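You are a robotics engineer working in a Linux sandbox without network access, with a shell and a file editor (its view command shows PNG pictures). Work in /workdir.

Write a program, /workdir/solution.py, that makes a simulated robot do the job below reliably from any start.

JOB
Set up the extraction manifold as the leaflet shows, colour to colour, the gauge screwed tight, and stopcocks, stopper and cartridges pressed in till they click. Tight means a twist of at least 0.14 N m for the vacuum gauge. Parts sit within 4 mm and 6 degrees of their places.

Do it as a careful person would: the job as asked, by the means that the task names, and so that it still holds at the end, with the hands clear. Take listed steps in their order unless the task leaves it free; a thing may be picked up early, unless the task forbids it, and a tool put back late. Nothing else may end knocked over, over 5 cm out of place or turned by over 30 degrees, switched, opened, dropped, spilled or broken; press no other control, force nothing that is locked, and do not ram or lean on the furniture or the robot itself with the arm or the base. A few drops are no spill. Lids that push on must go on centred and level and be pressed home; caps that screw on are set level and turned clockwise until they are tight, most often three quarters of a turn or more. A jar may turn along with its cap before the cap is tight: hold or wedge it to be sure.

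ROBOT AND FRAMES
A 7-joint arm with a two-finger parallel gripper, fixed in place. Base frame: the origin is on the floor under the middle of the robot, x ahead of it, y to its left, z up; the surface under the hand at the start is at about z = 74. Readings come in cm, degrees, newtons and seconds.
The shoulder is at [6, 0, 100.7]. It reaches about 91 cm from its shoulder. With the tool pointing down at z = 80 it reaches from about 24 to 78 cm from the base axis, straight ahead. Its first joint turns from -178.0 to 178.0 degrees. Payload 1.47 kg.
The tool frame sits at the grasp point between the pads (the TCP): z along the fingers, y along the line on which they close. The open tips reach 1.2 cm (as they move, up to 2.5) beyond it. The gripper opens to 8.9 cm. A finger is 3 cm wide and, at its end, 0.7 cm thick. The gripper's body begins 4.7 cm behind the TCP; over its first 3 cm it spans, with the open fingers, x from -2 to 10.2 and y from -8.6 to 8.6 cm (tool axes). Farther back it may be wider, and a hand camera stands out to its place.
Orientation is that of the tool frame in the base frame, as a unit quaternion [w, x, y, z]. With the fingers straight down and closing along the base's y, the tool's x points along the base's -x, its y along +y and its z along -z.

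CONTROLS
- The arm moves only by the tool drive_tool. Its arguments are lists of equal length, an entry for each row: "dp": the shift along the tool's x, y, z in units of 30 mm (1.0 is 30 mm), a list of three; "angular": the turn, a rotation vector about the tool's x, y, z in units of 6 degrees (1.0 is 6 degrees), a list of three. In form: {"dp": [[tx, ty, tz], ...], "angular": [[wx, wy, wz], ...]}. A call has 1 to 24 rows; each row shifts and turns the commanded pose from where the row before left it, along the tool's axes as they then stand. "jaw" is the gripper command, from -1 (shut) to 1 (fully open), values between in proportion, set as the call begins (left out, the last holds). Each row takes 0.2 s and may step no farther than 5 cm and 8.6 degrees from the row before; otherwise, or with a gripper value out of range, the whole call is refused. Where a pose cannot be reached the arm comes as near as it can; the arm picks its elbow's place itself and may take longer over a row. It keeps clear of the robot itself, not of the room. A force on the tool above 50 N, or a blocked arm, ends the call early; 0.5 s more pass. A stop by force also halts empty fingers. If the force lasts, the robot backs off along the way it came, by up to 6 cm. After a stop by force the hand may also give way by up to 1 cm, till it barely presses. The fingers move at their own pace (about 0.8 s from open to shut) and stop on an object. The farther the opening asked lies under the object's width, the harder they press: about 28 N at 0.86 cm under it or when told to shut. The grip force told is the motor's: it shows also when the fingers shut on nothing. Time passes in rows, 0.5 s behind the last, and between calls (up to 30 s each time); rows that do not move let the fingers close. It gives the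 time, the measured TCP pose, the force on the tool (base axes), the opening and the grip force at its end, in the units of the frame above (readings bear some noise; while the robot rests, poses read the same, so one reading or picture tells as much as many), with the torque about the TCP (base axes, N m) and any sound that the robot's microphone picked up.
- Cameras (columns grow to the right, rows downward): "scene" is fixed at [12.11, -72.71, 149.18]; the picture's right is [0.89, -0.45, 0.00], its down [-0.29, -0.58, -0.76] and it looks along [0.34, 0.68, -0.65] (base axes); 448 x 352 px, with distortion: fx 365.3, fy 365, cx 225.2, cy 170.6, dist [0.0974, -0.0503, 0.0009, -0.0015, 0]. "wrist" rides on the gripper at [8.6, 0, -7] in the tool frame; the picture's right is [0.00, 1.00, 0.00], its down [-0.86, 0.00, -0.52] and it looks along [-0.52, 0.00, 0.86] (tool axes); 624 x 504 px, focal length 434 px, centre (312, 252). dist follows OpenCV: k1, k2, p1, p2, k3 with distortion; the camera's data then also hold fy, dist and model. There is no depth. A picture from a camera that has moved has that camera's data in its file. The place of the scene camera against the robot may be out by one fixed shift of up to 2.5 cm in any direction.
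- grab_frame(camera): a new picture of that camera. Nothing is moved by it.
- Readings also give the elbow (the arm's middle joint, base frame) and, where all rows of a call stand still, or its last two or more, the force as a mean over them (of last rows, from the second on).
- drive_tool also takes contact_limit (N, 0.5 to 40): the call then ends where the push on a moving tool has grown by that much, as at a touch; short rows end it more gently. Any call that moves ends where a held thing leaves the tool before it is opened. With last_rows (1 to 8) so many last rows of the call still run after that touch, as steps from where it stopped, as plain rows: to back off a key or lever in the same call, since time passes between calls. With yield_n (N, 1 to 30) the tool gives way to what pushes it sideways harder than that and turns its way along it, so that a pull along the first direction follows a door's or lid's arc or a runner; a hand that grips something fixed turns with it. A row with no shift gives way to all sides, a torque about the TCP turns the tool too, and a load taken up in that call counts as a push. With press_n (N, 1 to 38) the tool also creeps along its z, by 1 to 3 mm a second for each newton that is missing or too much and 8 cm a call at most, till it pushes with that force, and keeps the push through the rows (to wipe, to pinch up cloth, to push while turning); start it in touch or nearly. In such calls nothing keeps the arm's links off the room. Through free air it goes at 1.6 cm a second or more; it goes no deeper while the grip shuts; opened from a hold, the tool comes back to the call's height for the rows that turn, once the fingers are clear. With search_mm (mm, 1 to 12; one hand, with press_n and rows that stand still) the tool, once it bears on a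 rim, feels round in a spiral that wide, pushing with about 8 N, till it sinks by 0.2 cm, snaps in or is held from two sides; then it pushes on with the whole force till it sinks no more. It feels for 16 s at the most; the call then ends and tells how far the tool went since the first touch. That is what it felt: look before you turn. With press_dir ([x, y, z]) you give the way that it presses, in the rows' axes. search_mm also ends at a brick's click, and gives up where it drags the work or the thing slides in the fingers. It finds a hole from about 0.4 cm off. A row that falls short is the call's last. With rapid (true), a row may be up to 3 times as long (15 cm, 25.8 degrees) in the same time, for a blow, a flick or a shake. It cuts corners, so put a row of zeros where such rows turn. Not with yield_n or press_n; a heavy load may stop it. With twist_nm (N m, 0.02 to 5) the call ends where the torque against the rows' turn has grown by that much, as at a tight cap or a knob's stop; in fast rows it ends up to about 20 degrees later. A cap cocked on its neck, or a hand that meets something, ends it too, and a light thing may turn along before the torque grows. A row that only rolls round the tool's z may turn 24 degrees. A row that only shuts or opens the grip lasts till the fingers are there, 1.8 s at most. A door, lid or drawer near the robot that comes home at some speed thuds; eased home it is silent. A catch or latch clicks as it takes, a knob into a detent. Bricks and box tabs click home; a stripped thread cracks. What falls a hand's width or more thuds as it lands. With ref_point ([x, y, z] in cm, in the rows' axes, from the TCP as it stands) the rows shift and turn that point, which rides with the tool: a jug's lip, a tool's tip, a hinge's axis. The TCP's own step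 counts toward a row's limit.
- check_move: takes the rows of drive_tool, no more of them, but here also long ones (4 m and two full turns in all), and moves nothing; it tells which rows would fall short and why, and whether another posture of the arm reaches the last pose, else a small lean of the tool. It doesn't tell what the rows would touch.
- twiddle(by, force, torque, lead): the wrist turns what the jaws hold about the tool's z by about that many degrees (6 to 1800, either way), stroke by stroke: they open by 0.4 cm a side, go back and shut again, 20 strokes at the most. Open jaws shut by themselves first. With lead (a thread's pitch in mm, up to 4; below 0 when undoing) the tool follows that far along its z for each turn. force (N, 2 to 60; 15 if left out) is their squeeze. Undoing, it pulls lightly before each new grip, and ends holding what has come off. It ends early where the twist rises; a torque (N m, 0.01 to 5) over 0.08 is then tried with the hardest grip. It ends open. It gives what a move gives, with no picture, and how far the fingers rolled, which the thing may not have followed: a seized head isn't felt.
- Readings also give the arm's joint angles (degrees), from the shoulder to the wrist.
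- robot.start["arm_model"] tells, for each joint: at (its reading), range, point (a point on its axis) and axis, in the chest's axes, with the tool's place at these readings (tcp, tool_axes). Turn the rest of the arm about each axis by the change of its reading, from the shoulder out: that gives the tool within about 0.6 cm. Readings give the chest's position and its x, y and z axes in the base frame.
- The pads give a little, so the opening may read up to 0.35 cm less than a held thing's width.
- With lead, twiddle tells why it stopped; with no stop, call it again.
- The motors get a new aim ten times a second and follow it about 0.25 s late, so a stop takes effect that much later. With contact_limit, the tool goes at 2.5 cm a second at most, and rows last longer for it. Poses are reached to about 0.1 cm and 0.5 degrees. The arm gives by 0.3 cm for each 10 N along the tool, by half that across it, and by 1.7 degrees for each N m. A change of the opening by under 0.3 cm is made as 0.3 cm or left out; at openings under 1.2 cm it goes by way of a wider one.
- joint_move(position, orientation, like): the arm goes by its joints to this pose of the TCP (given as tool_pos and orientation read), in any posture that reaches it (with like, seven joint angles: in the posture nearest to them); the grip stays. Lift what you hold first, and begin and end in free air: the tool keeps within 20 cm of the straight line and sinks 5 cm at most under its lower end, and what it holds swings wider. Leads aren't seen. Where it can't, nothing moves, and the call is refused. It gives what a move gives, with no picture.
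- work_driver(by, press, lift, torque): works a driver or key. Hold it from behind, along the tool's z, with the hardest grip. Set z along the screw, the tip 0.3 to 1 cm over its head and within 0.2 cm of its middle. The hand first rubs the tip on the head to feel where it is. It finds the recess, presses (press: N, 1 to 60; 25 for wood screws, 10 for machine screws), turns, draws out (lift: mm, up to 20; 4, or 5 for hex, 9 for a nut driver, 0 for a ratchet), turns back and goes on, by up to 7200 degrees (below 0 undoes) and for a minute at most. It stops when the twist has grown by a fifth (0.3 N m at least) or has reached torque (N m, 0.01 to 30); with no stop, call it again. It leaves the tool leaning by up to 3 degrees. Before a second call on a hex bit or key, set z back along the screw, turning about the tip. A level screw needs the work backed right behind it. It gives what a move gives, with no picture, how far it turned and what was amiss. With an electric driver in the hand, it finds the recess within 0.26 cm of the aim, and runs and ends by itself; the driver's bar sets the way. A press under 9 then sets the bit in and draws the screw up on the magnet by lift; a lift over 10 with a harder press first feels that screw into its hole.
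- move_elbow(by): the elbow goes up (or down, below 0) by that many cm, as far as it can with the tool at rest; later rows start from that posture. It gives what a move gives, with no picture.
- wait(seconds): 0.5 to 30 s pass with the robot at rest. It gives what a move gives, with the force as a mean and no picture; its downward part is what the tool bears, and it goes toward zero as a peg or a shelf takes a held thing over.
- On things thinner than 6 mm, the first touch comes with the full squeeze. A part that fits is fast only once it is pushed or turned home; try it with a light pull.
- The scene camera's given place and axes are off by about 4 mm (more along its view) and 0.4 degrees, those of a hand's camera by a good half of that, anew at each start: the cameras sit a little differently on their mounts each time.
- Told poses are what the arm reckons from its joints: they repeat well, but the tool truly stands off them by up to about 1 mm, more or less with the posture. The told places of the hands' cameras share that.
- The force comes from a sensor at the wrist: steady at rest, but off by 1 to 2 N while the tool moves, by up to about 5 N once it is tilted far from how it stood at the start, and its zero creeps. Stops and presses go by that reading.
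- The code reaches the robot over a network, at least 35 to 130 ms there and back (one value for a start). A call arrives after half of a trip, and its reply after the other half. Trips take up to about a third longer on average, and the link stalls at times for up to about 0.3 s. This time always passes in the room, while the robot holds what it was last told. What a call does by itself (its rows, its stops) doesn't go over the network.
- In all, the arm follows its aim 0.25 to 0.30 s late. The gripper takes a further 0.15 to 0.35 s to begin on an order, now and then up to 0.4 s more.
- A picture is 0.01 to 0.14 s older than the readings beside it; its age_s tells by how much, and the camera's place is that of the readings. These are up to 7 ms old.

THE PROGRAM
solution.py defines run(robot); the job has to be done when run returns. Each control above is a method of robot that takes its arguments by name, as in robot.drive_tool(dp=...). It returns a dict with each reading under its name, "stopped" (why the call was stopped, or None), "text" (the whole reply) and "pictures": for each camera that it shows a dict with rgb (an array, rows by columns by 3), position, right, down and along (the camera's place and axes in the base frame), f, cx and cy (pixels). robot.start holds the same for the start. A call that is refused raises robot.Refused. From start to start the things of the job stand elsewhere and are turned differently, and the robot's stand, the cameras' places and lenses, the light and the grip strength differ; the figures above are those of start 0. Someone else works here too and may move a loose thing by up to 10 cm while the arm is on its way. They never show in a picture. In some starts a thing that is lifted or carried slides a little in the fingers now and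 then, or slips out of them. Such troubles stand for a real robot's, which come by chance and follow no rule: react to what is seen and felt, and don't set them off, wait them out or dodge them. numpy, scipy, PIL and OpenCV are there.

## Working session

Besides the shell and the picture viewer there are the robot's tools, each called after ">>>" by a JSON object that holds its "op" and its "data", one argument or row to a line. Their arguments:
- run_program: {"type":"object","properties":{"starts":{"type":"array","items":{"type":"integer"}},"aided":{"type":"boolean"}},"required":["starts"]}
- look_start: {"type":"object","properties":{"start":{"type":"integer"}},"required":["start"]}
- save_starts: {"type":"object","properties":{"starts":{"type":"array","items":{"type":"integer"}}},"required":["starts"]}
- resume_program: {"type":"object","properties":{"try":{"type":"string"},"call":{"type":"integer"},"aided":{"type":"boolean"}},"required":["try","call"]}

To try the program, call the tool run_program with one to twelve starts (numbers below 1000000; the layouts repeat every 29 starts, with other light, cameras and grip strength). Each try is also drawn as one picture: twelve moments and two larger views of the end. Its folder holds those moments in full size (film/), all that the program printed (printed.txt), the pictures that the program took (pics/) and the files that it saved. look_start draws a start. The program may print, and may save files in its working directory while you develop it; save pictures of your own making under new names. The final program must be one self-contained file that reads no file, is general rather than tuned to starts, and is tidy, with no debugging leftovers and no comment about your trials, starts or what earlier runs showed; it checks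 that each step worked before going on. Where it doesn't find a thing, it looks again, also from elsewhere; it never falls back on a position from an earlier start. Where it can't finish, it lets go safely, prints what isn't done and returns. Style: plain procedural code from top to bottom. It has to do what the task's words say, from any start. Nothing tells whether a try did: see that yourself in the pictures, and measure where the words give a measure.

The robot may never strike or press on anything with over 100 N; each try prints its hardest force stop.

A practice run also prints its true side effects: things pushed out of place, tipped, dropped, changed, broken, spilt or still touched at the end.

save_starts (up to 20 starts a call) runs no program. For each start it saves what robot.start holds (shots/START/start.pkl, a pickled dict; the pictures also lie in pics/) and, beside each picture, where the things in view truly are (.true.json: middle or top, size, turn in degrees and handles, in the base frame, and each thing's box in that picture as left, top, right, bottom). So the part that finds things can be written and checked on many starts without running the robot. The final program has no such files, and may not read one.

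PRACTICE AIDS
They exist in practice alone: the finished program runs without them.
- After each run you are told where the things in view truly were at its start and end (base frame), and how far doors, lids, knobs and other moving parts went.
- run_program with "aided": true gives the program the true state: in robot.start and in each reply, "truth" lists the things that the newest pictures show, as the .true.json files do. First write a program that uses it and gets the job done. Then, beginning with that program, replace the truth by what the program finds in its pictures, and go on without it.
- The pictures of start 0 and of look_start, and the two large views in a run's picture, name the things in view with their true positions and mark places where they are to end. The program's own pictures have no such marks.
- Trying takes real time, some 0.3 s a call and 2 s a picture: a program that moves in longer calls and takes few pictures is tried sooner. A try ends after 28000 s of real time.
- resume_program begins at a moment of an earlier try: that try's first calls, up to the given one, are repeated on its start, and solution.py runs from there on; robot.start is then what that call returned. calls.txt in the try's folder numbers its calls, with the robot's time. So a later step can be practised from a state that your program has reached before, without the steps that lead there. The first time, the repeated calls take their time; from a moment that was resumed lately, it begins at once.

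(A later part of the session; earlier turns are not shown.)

View /workdir/v/a.png

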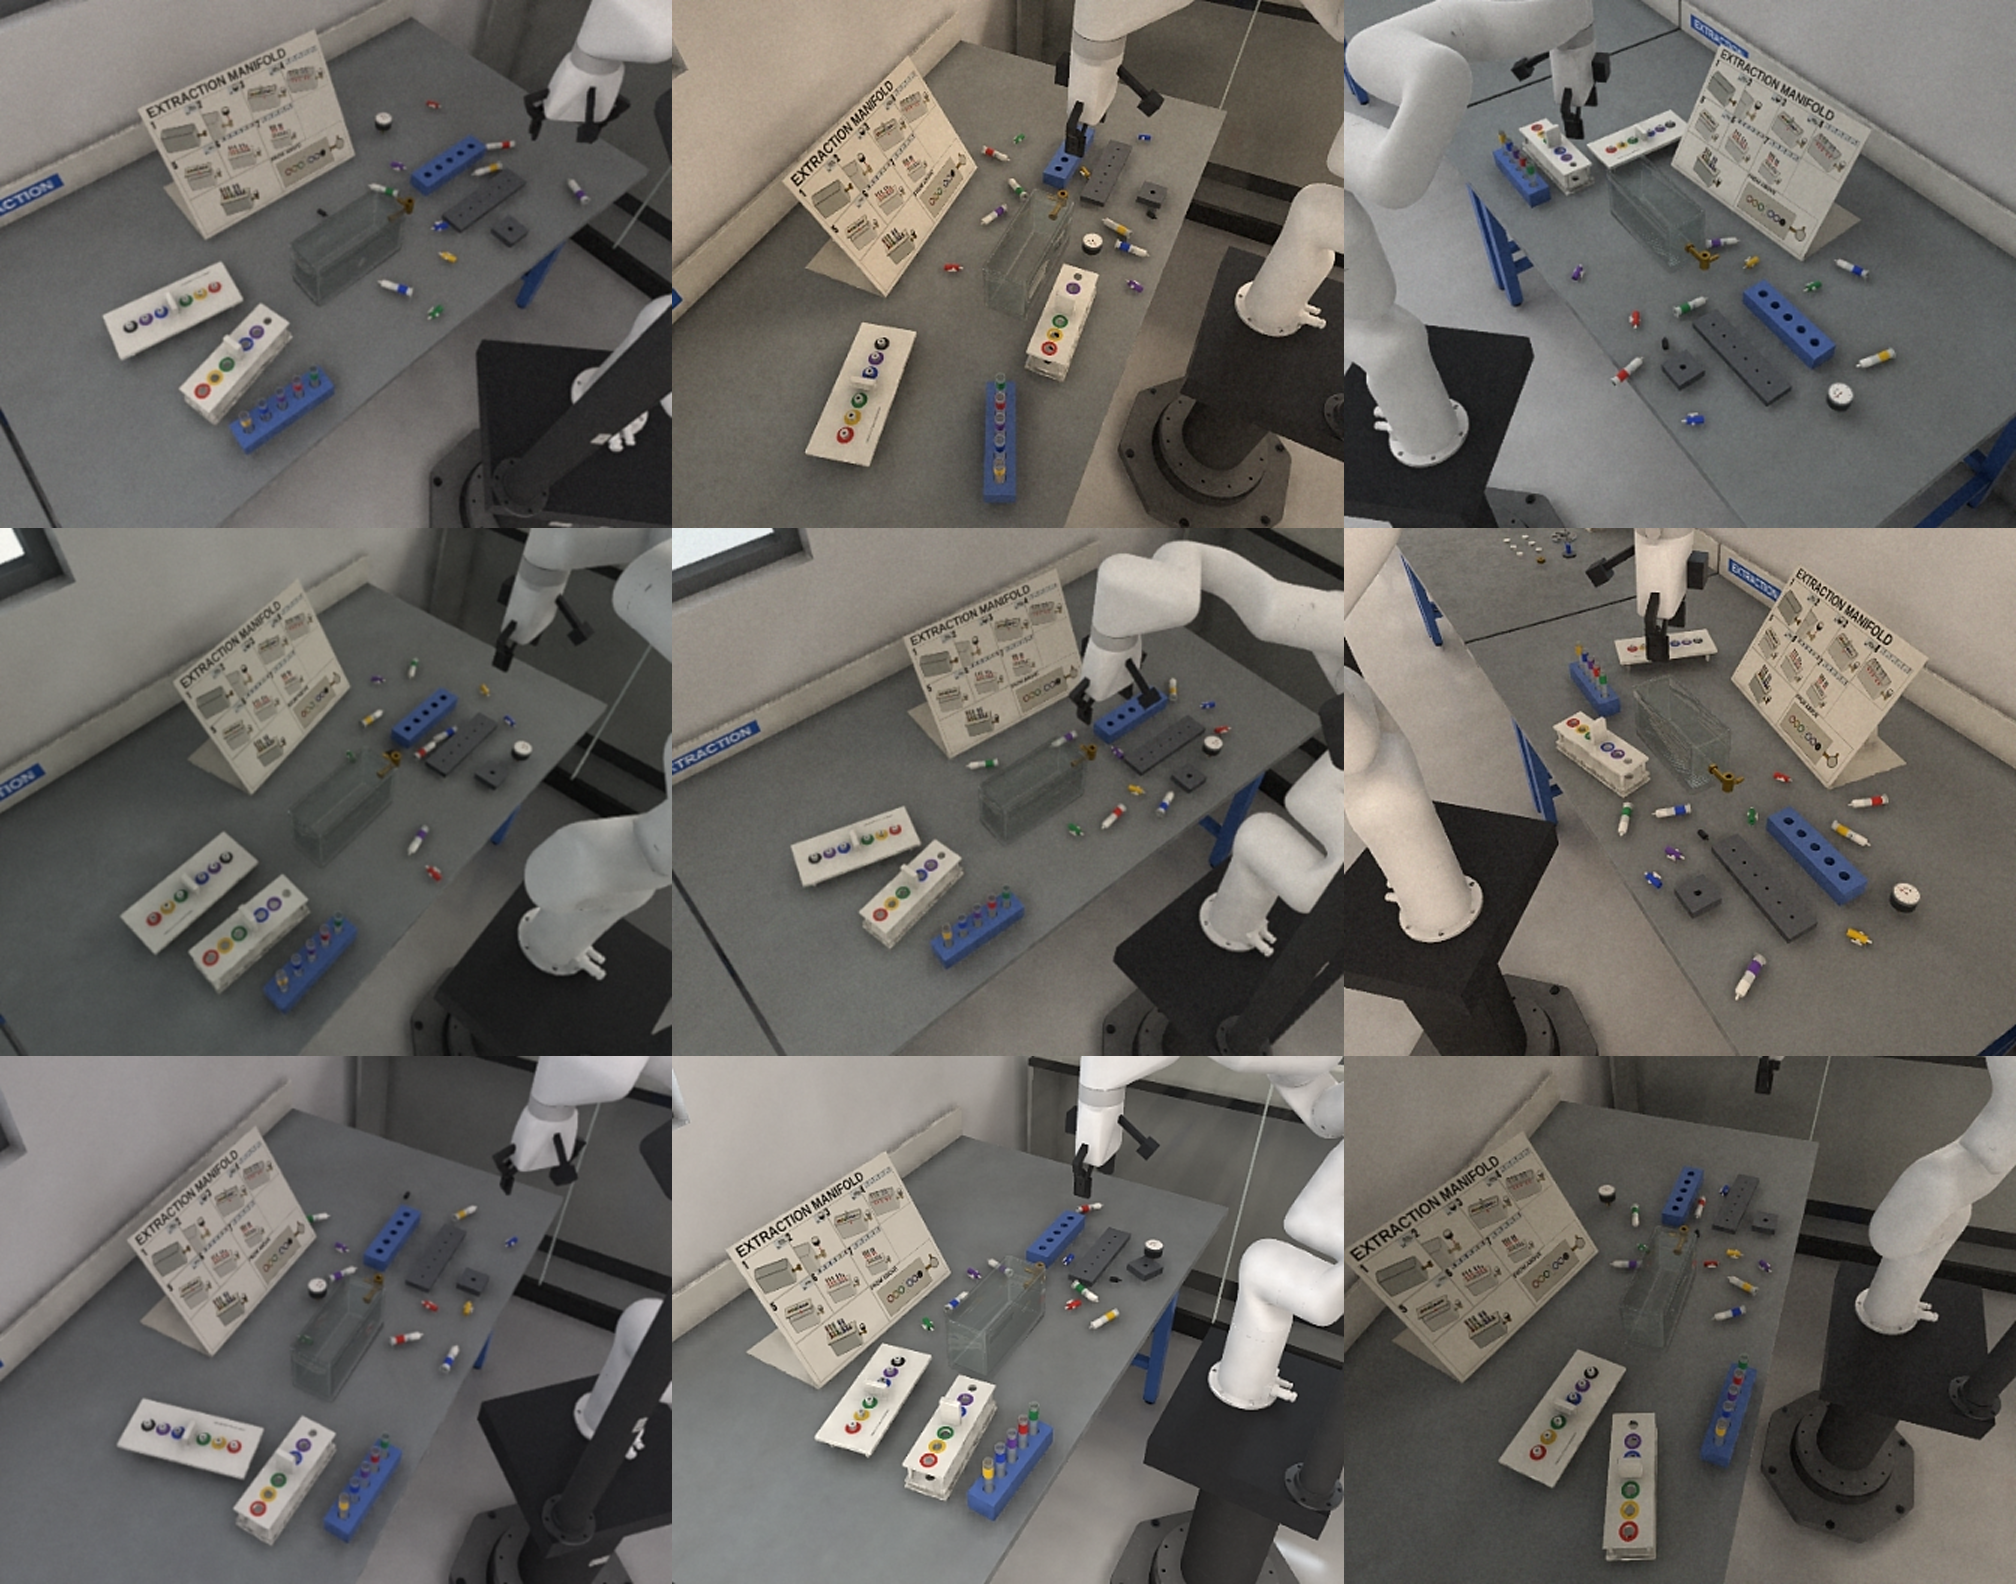

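```bash
mkdir -p /workdir/dev; cd /workdir; cat > dev/base0.py <<'EOF'
import numpy as np, cv2, pickle, json
from scipy.spatial.transform import Rotation as Rot
def unit(v):
    v=np.asarray(v,float); return v/np.linalg.norm(v)
def q2R(q): return Rot.from_quat([q[1],q[2],q[3],q[0]]).as_matrix()
def R2q(R):
    q=Rot.from_matrix(R).as_quat(); return [q[3],q[0],q[1],q[2]]
def rz(a): return Rot.from_euler('z',a,degrees=True).as_matrix()
def ry(a): return Rot.from_euler('y',a,degrees=True).as_matrix()
def rx(a): return Rot.from_euler('x',a,degrees=True).as_matrix()
DOWN=np.diag([-1.,1,-1])
def toolR(yaw,pitch=0,roll=0):
    # pitch>0: fingers lean forward (away from camera side)
    return rz(yaw)@ry(-pitch)@rx(roll)@DOWN
S={}
def pose(): return np.array(S['r']['tool_pos']), q2R(S['r']['orientation'])
def rows(p0,R0,p1,R1,step=4.5,astep=8.0):
    rv=Rot.from_matrix(R0.T@R1).as_rotvec()
    n=int(max(1,np.ceil(np.linalg.norm(p1-p0)/step),np.ceil(np.degrees(np.linalg.norm(rv))/astep)))
    dp=[];an=[];R=R0
    for i in range(n):
        dp.append((R.T@(p1-p0)/n/3).tolist()); an.append((np.degrees(rv)/n/6).tolist())
        R=R@Rot.from_rotvec(rv/n).as_matrix()
    return dp,an
def go(p,R,step=4.5,astep=8.0,**kw):
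    p0,R0=pose()
    dp,an=rows(p0,R0,np.array(p,float),R,step,astep)
    for i in range(0,len(dp),24):
        S['r']=S['robot'].drive_tool(dp=dp[i:i+24],angular=an[i:i+24],**kw)
        if S['r']['stopped']: print('STOP',S['r']['stopped']); break
    return S['r']
def snap(name,cam='wrist'):
    r=S['robot'].grab_frame(camera=cam)
    pickle.dump({k:v for k,v in r.items()},open(name+'.pkl','wb'))
    cv2.imwrite(name+'.png',r['pictures'][cam]['rgb'][:,:,::-1])
    return r
CAM=np.array([8.6,0,-7]); ALONG=unit([-0.518,0,0.8554])
def lookpose(target,dist,yaw,pitch=-31.2):
    R=toolR(yaw,pitch)
    c=np.array(target,float)-dist*(R@ALONG)
    return c-R@CAM,R
EOF
cat dev/base0.py > solution.py; cat >> solution.py <<'EOF'
def run(robot):
    S['robot']=robot; S['r']=robot.start
    print([a for a in dir(robot) if not a.startswith('_')])
    views=[('leaf0',[86,12,90],45,0,30),('leaf1',[86,22,92],24,0,30),('leaf2',[86,2,92],24,0,30),('leaf3',[80,22,82],24,0,25),('leaf4',[80,2,82],24,0,25),
       ('tank',[57,11,80],35,0,0),('port',[57,-4,82],20,0,0),('rack',[51,44.6,80],28,0,0),('lid',[71,50.6,78],28,40,0),('tubes',[39.5,49,80],25,0,0),('gauge',[38,-27,76],20,0,0),('sc',[39,-7,75],17,0,0),('holders',[48,-17,75],35,0,0)]
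    for n,t,d,y,pi in views:
        p,R=lookpose(t,d,y,pi)
        r=go(p,R)
        if n=='leaf0': print(r['text']); print(r.keys()); print(r['pictures'].keys() if r.get('pictures') else None)
        print(n,p,r['tool_pos'],r['joint angles'],r['t'])
        r=snap(n)
        if n=='leaf0': print(r['text']); print(r.keys()); print(r.get('truth'))
EOF
```

```text
(no output)
```

>>> {"op": "run_program", "data": {
  "starts": [0],
  "aided": true
}}

```text
start 0: the program ran to its end; ended at 32 s after 26 calls; force stops 0; side effects: none; picture: runs/003_start0/film.png
truly, at the start (base frame, cm): collection rack middle [51.0, 44.6, 79.6], turned -91.0 degrees; manifold lid middle [71.1, 50.6, 77.3], turned -31.0 degrees; red collection tube middle [39.2, 45.8, 79.5], turned -95.0 degrees; yellow collection tube middle [40.1, 55.9, 79.5], turned -95.0 degrees; green collection tube middle [38.9, 42.4, 79.5], turned -95.0 degrees; blue collection tube middle [39.8, 52.5, 79.5], turned -95.0 degrees; purple collection tube middle [39.5, 49.2, 79.5], turned -95.0 degrees; red stopcock middle [82.5, -18.0, 74.7], turned 9.0 degrees; red extraction cartridge middle [39.9, -37.4, 74.9], turned 130.0 degrees; yellow stopcock middle [36.8, -9.0, 74.5], turned -139.0 degrees; yellow extraction cartridge middle [71.7, 12.3, 74.9], turned -1.0 degrees; green stopcock middle [42.4, -6.8, 74.5], turned -6.0 degrees; green extraction cartridge middle [42.2, 7.0, 74.9], turned -167.0 degrees; blue stopcock middle [65.6, -2.2, 74.5], turned -133.0 degrees; blue extraction cartridge middle [47.9, 15.3, 74.9], turned 104.0 degrees; purple stopcock middle [73.5, -2.4, 74.5], turned -120.0 degrees
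truly, at the end (base frame, cm): collection rack middle [51.0, 44.6, 79.6], turned -91.0 degrees; manifold lid middle [71.1, 50.6, 77.3], turned -31.0 degrees; red collection tube middle [39.2, 45.8, 79.5], turned -95.0 degrees; yellow collection tube middle [40.1, 55.9, 79.5], turned -95.0 degrees; green collection tube middle [38.9, 42.4, 79.5], turned -95.0 degrees; blue collection tube middle [39.8, 52.5, 79.5], turned -95.0 degrees; purple collection tube middle [39.5, 49.2, 79.5], turned -95.0 degrees; red stopcock middle [82.5, -18.0, 74.7], turned 9.0 degrees; red extraction cartridge middle [39.9, -37.4, 74.9], turned 130.0 degrees; yellow stopcock middle [36.8, -9.0, 74.5], turned -139.0 degrees; yellow extraction cartridge middle [71.7, 12.3, 74.9], turned -1.0 degrees; green stopcock middle [42.4, -6.8, 74.5], turned -6.0 degrees; green extraction cartridge middle [42.2, 7.0, 74.9], turned -167.0 degrees; blue stopcock middle [65.6, -2.2, 74.5], turned -133.0 degrees; blue extraction cartridge middle [47.9, 15.3, 74.9], turned 104.0 degrees; purple stopcock middle [73.5, -2.4, 74.5], turned -120.0 degrees
': [2.1, 2.1, 7.4], 'yaw': 130.0, 'tilt': 87, 'foot_top_z': [73.7, 76.1]}, {'name': 'yellow stopcock', 'centre': [36.8, -9.0, 74.5], 'size': [1.2, 2.0, 3.8], 'yaw': -139.0, 'tilt': 90, 'foot_top_z': [73.7, 75.4]}, {'name': 'yellow extraction cartridge', 'centre': [71.7, 12.3, 74.9], 'size': [2.1, 2.1, 7.4], 'yaw': -1.0, 'tilt': 87, 'foot_top_z': [73.7, 76.1]}, {'name': 'green stopcock', 'centre': [42.4, -6.8, 74.5], 'size': [1.2, 2.0, 3.8], 'yaw': -6.0, 'tilt': 90, 'foot_top_z': [73.7, 75.4]}, {'name': 'green extraction cartridge', 'centre': [42.2, 7.0, 74.9], 'size': [2.1, 2.1, 7.4], 'yaw': -167.0, 'tilt': 87, 'foot_top_z': [73.7, 76.1]}, {'name': 'blue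 stopcock', 'centre': [65.6, -2.2, 74.5], 'size': [1.2, 2.0, 3.8], 'yaw': -133.0, 'tilt': 90, 'foot_top_z': [73.7, 75.4]}, {'name': 'blue extraction cartridge', 'centre': [47.9, 15.3, 74.9], 'size': [2.1, 2.1, 7.4], 'yaw': 104.0, 'tilt': 87, 'foot_top_z': [73.7, 76.1]}, {'name': 'purple stopcock', 'centre': [73.5, -2.4, 74.5], 'size': [1.2, 2.0, 3.8], 'yaw': -120.0, 'tilt': 90, 'foot_top_z': [73.7, 75.4]}]
leaf1 [ 75.91693934  22.         101.80078559] [75.85, 22.15, 101.84] [47.1, 37.5, -39.5, 75.7, 18.7, 45.1, -169.9] 3.7
leaf2 [ 75.91693934   2.         101.80078559] [75.95, 2.23, 101.92] [-3.0, 23.5, 5.9, 89.2, -4.8, 37.5, -175.5] 5.5
leaf3 [70.80950318 22.         92.64228728] [70.97, 21.54, 92.61] [16.7, 28.6, 4.1, 93.6, -18.6, 35.3, -146.5] 7.2
leaf4 [70.80950318  2.         92.64228728] [70.9, 2.31, 92.58] [-3.9, 21.6, 6.6, 105.0, -6.2, 28.9, -173.6] 9.8
tank [ 47.47030059  11.         102.93850362] [47.45, 10.84, 102.91] [1.2, -10.0, 12.4, 117.2, 2.2, 72.5, -167.2] 12.8
port [55.24017176 -4.         92.10771636] [55.21, -3.85, 92.24] [107.5, -22.9, -105.1, 114.8, -25.2, 61.5, -166.3] 16.3
rack [45.09624047 44.6        96.9508029 ] [45.49, 42.83, 96.63] [175.1, -59.6, -89.9, 83.9, -59.7, 93.2, -100.0] 20.3
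lid [66.47745782 46.80513652 94.9508029 ] [45.94, 42.87, 96.65] [175.5, -59.8, -90.2, 83.0, -59.9, 93.4, -101.2] 21.3
tubes [35.15021471 49.         94.38464545] [45.46, 43.07, 96.53] [175.6, -59.7, -90.1, 83.6, -59.8, 93.1, -100.6] 22.3
gauge [ 36.24017176 -27.          86.10771636] [36.14, -26.82, 85.89] [58.9, -94.2, -72.5, 132.5, -81.1, 105.5, -167.9] 27.1
sc [38.794146  -7.        82.5415589] [38.77, -7.19, 82.57] [75.0, -93.0, -77.0, 147.5, -80.7, 99.4, -136.9] 29.6
holders [ 38.47030059 -17.          97.93850362] [38.52, -17.07, 97.83] [73.7, -85.1, -56.0, 127.9, -63.6, 113.0, -151.8] 32.2
```

```bash
cd /workdir; ls runs/003_start0 runs/003_start0/*/; cut -c1-400 runs/003_start0/printed.txt | head -50; cat runs/003_start0/calls.txt | cut -c1-200
```

```text
runs/003_start0:
calls.txt
film
film.png
gauge.pkl
gauge.png
holders.pkl
holders.png
leaf0.pkl
leaf0.png
leaf1.pkl
leaf1.png
leaf2.pkl
leaf2.png
leaf3.pkl
leaf3.png
leaf4.pkl
leaf4.png
lid.pkl
lid.png
pics
port.pkl
port.png
printed.txt
rack.pkl
rack.png
sc.pkl
sc.png
solution.py
tank.pkl
tank.png
tubes.pkl
tubes.png

runs/003_start0/film/:
00_0s.png
01_5s.png
02_5s.png
03_13s.png
04_13s.png
05_20s.png
06_20s.png
07_27s.png
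08_27s.png
09_32s.png
10_32s.png
11_32s.png

runs/003_start0/pics/:
000_scene.json
000_scene.png
000_wrist.json
000_wrist.png
002_wrist.json
002_wrist.png
004_wrist.json
004_wrist.png
007_wrist.json
007_wrist.png
009_wrist.json
009_wrist.png
011_wrist.json
011_wrist.png
014_wrist.json
014_wrist.png
016_wrist.json
016_wrist.png
019_wrist.json
019_wrist.png
021_wrist.json
021_wrist.png
023_wrist.json
023_wrist.png
026_wrist.json
026_wrist.png
028_wrist.json
028_wrist.png
031_wrist.json
031_wrist.png
['Refused', 'start']
t: 1.8
tool_pos: [57.57, 11.96, 109.91]
orientation: [0.258, 0.001, 0.966, -0.003]
ft_force: [0.4, 0.9, 0.5]
ft_torque: [-0.11, 0.07, -0.07]
finger_gap: 8.88
grip_force: 0.0
joint angles: [73.0, -18.7, -50.3, 117.0, -32.7, 50.3, -143.6]
elbow: [8.11, -7.11, 129.5]
joints allow a turn about the tool's z of: [330.0, -50.0]
chest position: [-0.02, 0.0, 100.69]
chest axes: [[1.0, 0.0, 0.0], [0.0, 1.0, 0.0], [0.0, 0.0, 1.0]]
dict_keys(['stopped', 'text', 't', 'tool_pos', 'orientation', 'ft_force', 'ft_torque', 'finger_gap', 'grip_force', 'joint angles', 'elbow', "joints allow a turn about the tool's z of", 'chest position', 'chest axes', 'truth', 'pictures'])
None
leaf0 [ 57.5149201   12.         109.91837858] [57.57, 11.96, 109.91] [73.0, -18.7, -50.3, 117.0, -32.7, 50.3, -143.6] 1.8
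taken
dict_keys(['stopped', 'text', 'taken', 'truth', 'pictures'])
[{'name': 'collection rack', 'centre': [51.0, 44.6, 79.6], 'size': [21.6, 7.6, 11.3], 'yaw': -91.0, 'tilt': 0, 'foot_top_z': [74.0, 85.3]}, {'name': 'manifold lid', 'centre': [71.1, 50.6, 77.3], 'size': [24.5, 10.5, 6.6], 'yaw': -31.0, 'tilt': 0, 'foot_top_z': [74.0, 80.6]}, {'name': 'red collection tube', 'centre': [39.2, 45.8, 79.5], 'size': [1.6, 1.6, 10.0], 'yaw': -95.0, 'tilt': 0, 'foot_top_z
leaf1 [ 75.91693934  22.         101.80078559] [75.85, 22.15, 101.84] [47.1, 37.5, -39.5, 75.7, 18.7, 45.1, -169.9] 3.7
leaf2 [ 75.91693934   2.         101.80078559] [75.95, 2.23, 101.92] [-3.0, 23.5, 5.9, 89.2, -4.8, 37.5, -175.5] 5.5
leaf3 [70.80950318 22.         92.64228728] [70.97, 21.54, 92.61] [16.7, 28.6, 4.1, 93.6, -18.6, 35.3, -146.5] 7.2
leaf4 [70.80950318  2.         92.64228728] [70.9, 2.31, 92.58] [-3.9, 21.6, 6.6, 105.0, -6.2, 28.9, -173.6] 9.8
tank [ 47.47030059  11.         102.93850362] [47.45, 10.84, 102.91] [1.2, -10.0, 12.4, 117.2, 2.2, 72.5, -167.2] 12.8
port [55.24017176 -4.         92.10771636] [55.21, -3.85, 92.24] [107.5, -22.9, -105.1, 114.8, -25.2, 61.5, -166.3] 16.3
rack [45.09624047 44.6        96.9508029 ] [45.49, 42.83, 96.63] [175.1, -59.6, -89.9, 83.9, -59.7, 93.2, -100.0] 20.3
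lid [66.47745782 46.80513652 94.9508029 ] [45.94, 42.87, 96.65] [175.5, -59.8, -90.2, 83.0, -59.9, 93.4, -101.2] 21.3
tubes [35.15021471 49.         94.38464545] [45.46, 43.07, 96.53] [175.6, -59.7, -90.1, 83.6, -59.8, 93.1, -100.6] 22.3
gauge [ 36.24017176 -27.          86.10771636] [36.14, -26.82, 85.89] [58.9, -94.2, -72.5, 132.5, -81.1, 105.5, -167.9] 27.1
sc [38.794146  -7.        82.5415589] [38.77, -7.19, 82.57] [75.0, -93.0, -77.0, 147.5, -80.7, 99.4, -136.9] 29.6
holders [ 38.47030059 -17.          97.93850362] [38.52, -17.07, 97.83] [73.7, -85.1, -56.0, 127.9, -63.6, 113.0, -151.8] 32.2
1 1.8 s drive_tool
2 1.9 s grab_frame
3 3.7 s drive_tool
4 3.8 s grab_frame
5 5.5 s drive_tool
6 5.5 s grab_frame
7 7.2 s drive_tool
8 7.3 s grab_frame
9 9.8 s drive_tool
10 9.9 s grab_frame
11 12.8 s drive_tool
12 12.9 s grab_frame
13 16.3 s drive_tool
14 16.4 s grab_frame
15 20.3 s drive_tool
16 20.4 s grab_frame
17 21.3 s drive_tool
18 21.4 s grab_frame
19 22.3 s drive_tool
20 22.4 s grab_frame
21 27.1 s drive_tool
22 27.1 s grab_frame
23 29.6 s drive_tool
24 29.7 s grab_frame
25 32.2 s drive_tool
26 32.3 s grab_frame
```

View /workdir/runs/003_start0/film.png

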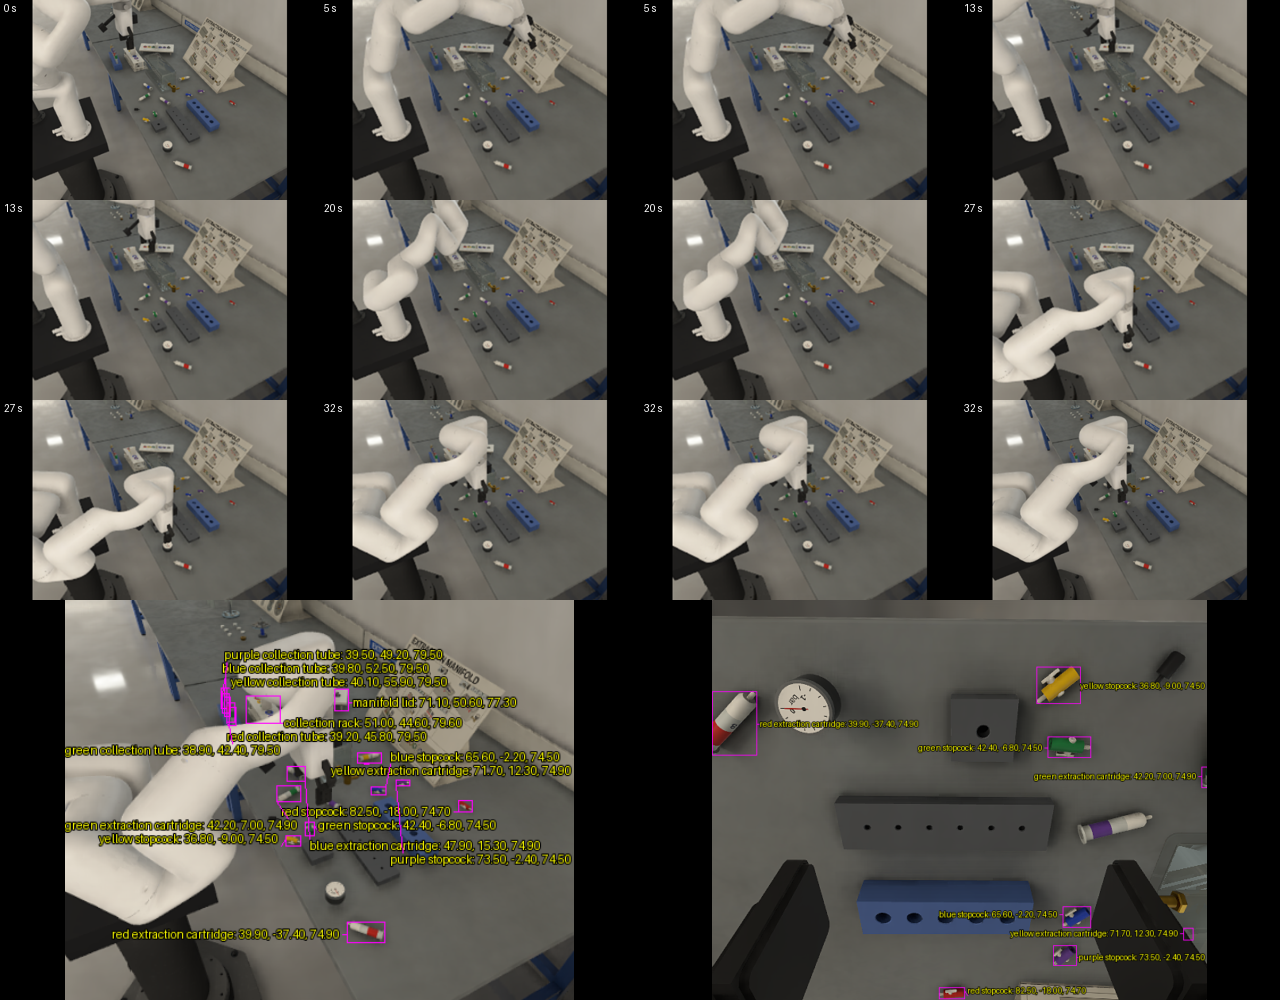

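```bash
cd /workdir; cat > dev/mont.py <<'EOF'
import sys,cv2,numpy as np
out=sys.argv[1]; cols=int(sys.argv[2]); sc=float(sys.argv[3]); fs=sys.argv[4:]
rot='--rot' in fs
fs=[f for f in fs if f!='--rot']
ims=[]
for f in fs:
    im=cv2.imread(f)
    if rot: im=im[::-1,::-1].copy()
    im=cv2.resize(im,None,fx=sc,fy=sc,interpolation=cv2.INTER_CUBIC if sc>=1 else cv2.INTER_AREA)
    cv2.putText(im,f.split('/')[-1],(4,16),0,0.5,(0,255,255),1)
    ims.append(im)
h=max(i.shape[0] for i in ims); w=max(i.shape[1] for i in ims)
ims=[cv2.copyMakeBorder(i,0,h-i.shape[0],0,w-i.shape[1],0) for i in ims]
while len(ims)%cols: ims.append(ims[0]*0)
cv2.imwrite(out,np.vstack([np.hstack(ims[i:i+cols]) for i in range(0,len(ims),cols)]))
EOF
R=runs/003_start0; python3 dev/mont.py v/a.png 2 1.6 $R/leaf{0,1,2,3}.png --rot;  python3 dev/mont.py v/b.png 2 1.6 $R/{leaf4,tank,port,rack}.png --rot; python3 dev/mont.py v/c.png 2 1.6 $R/{gauge,sc}.png
```

```text
(no output)
```

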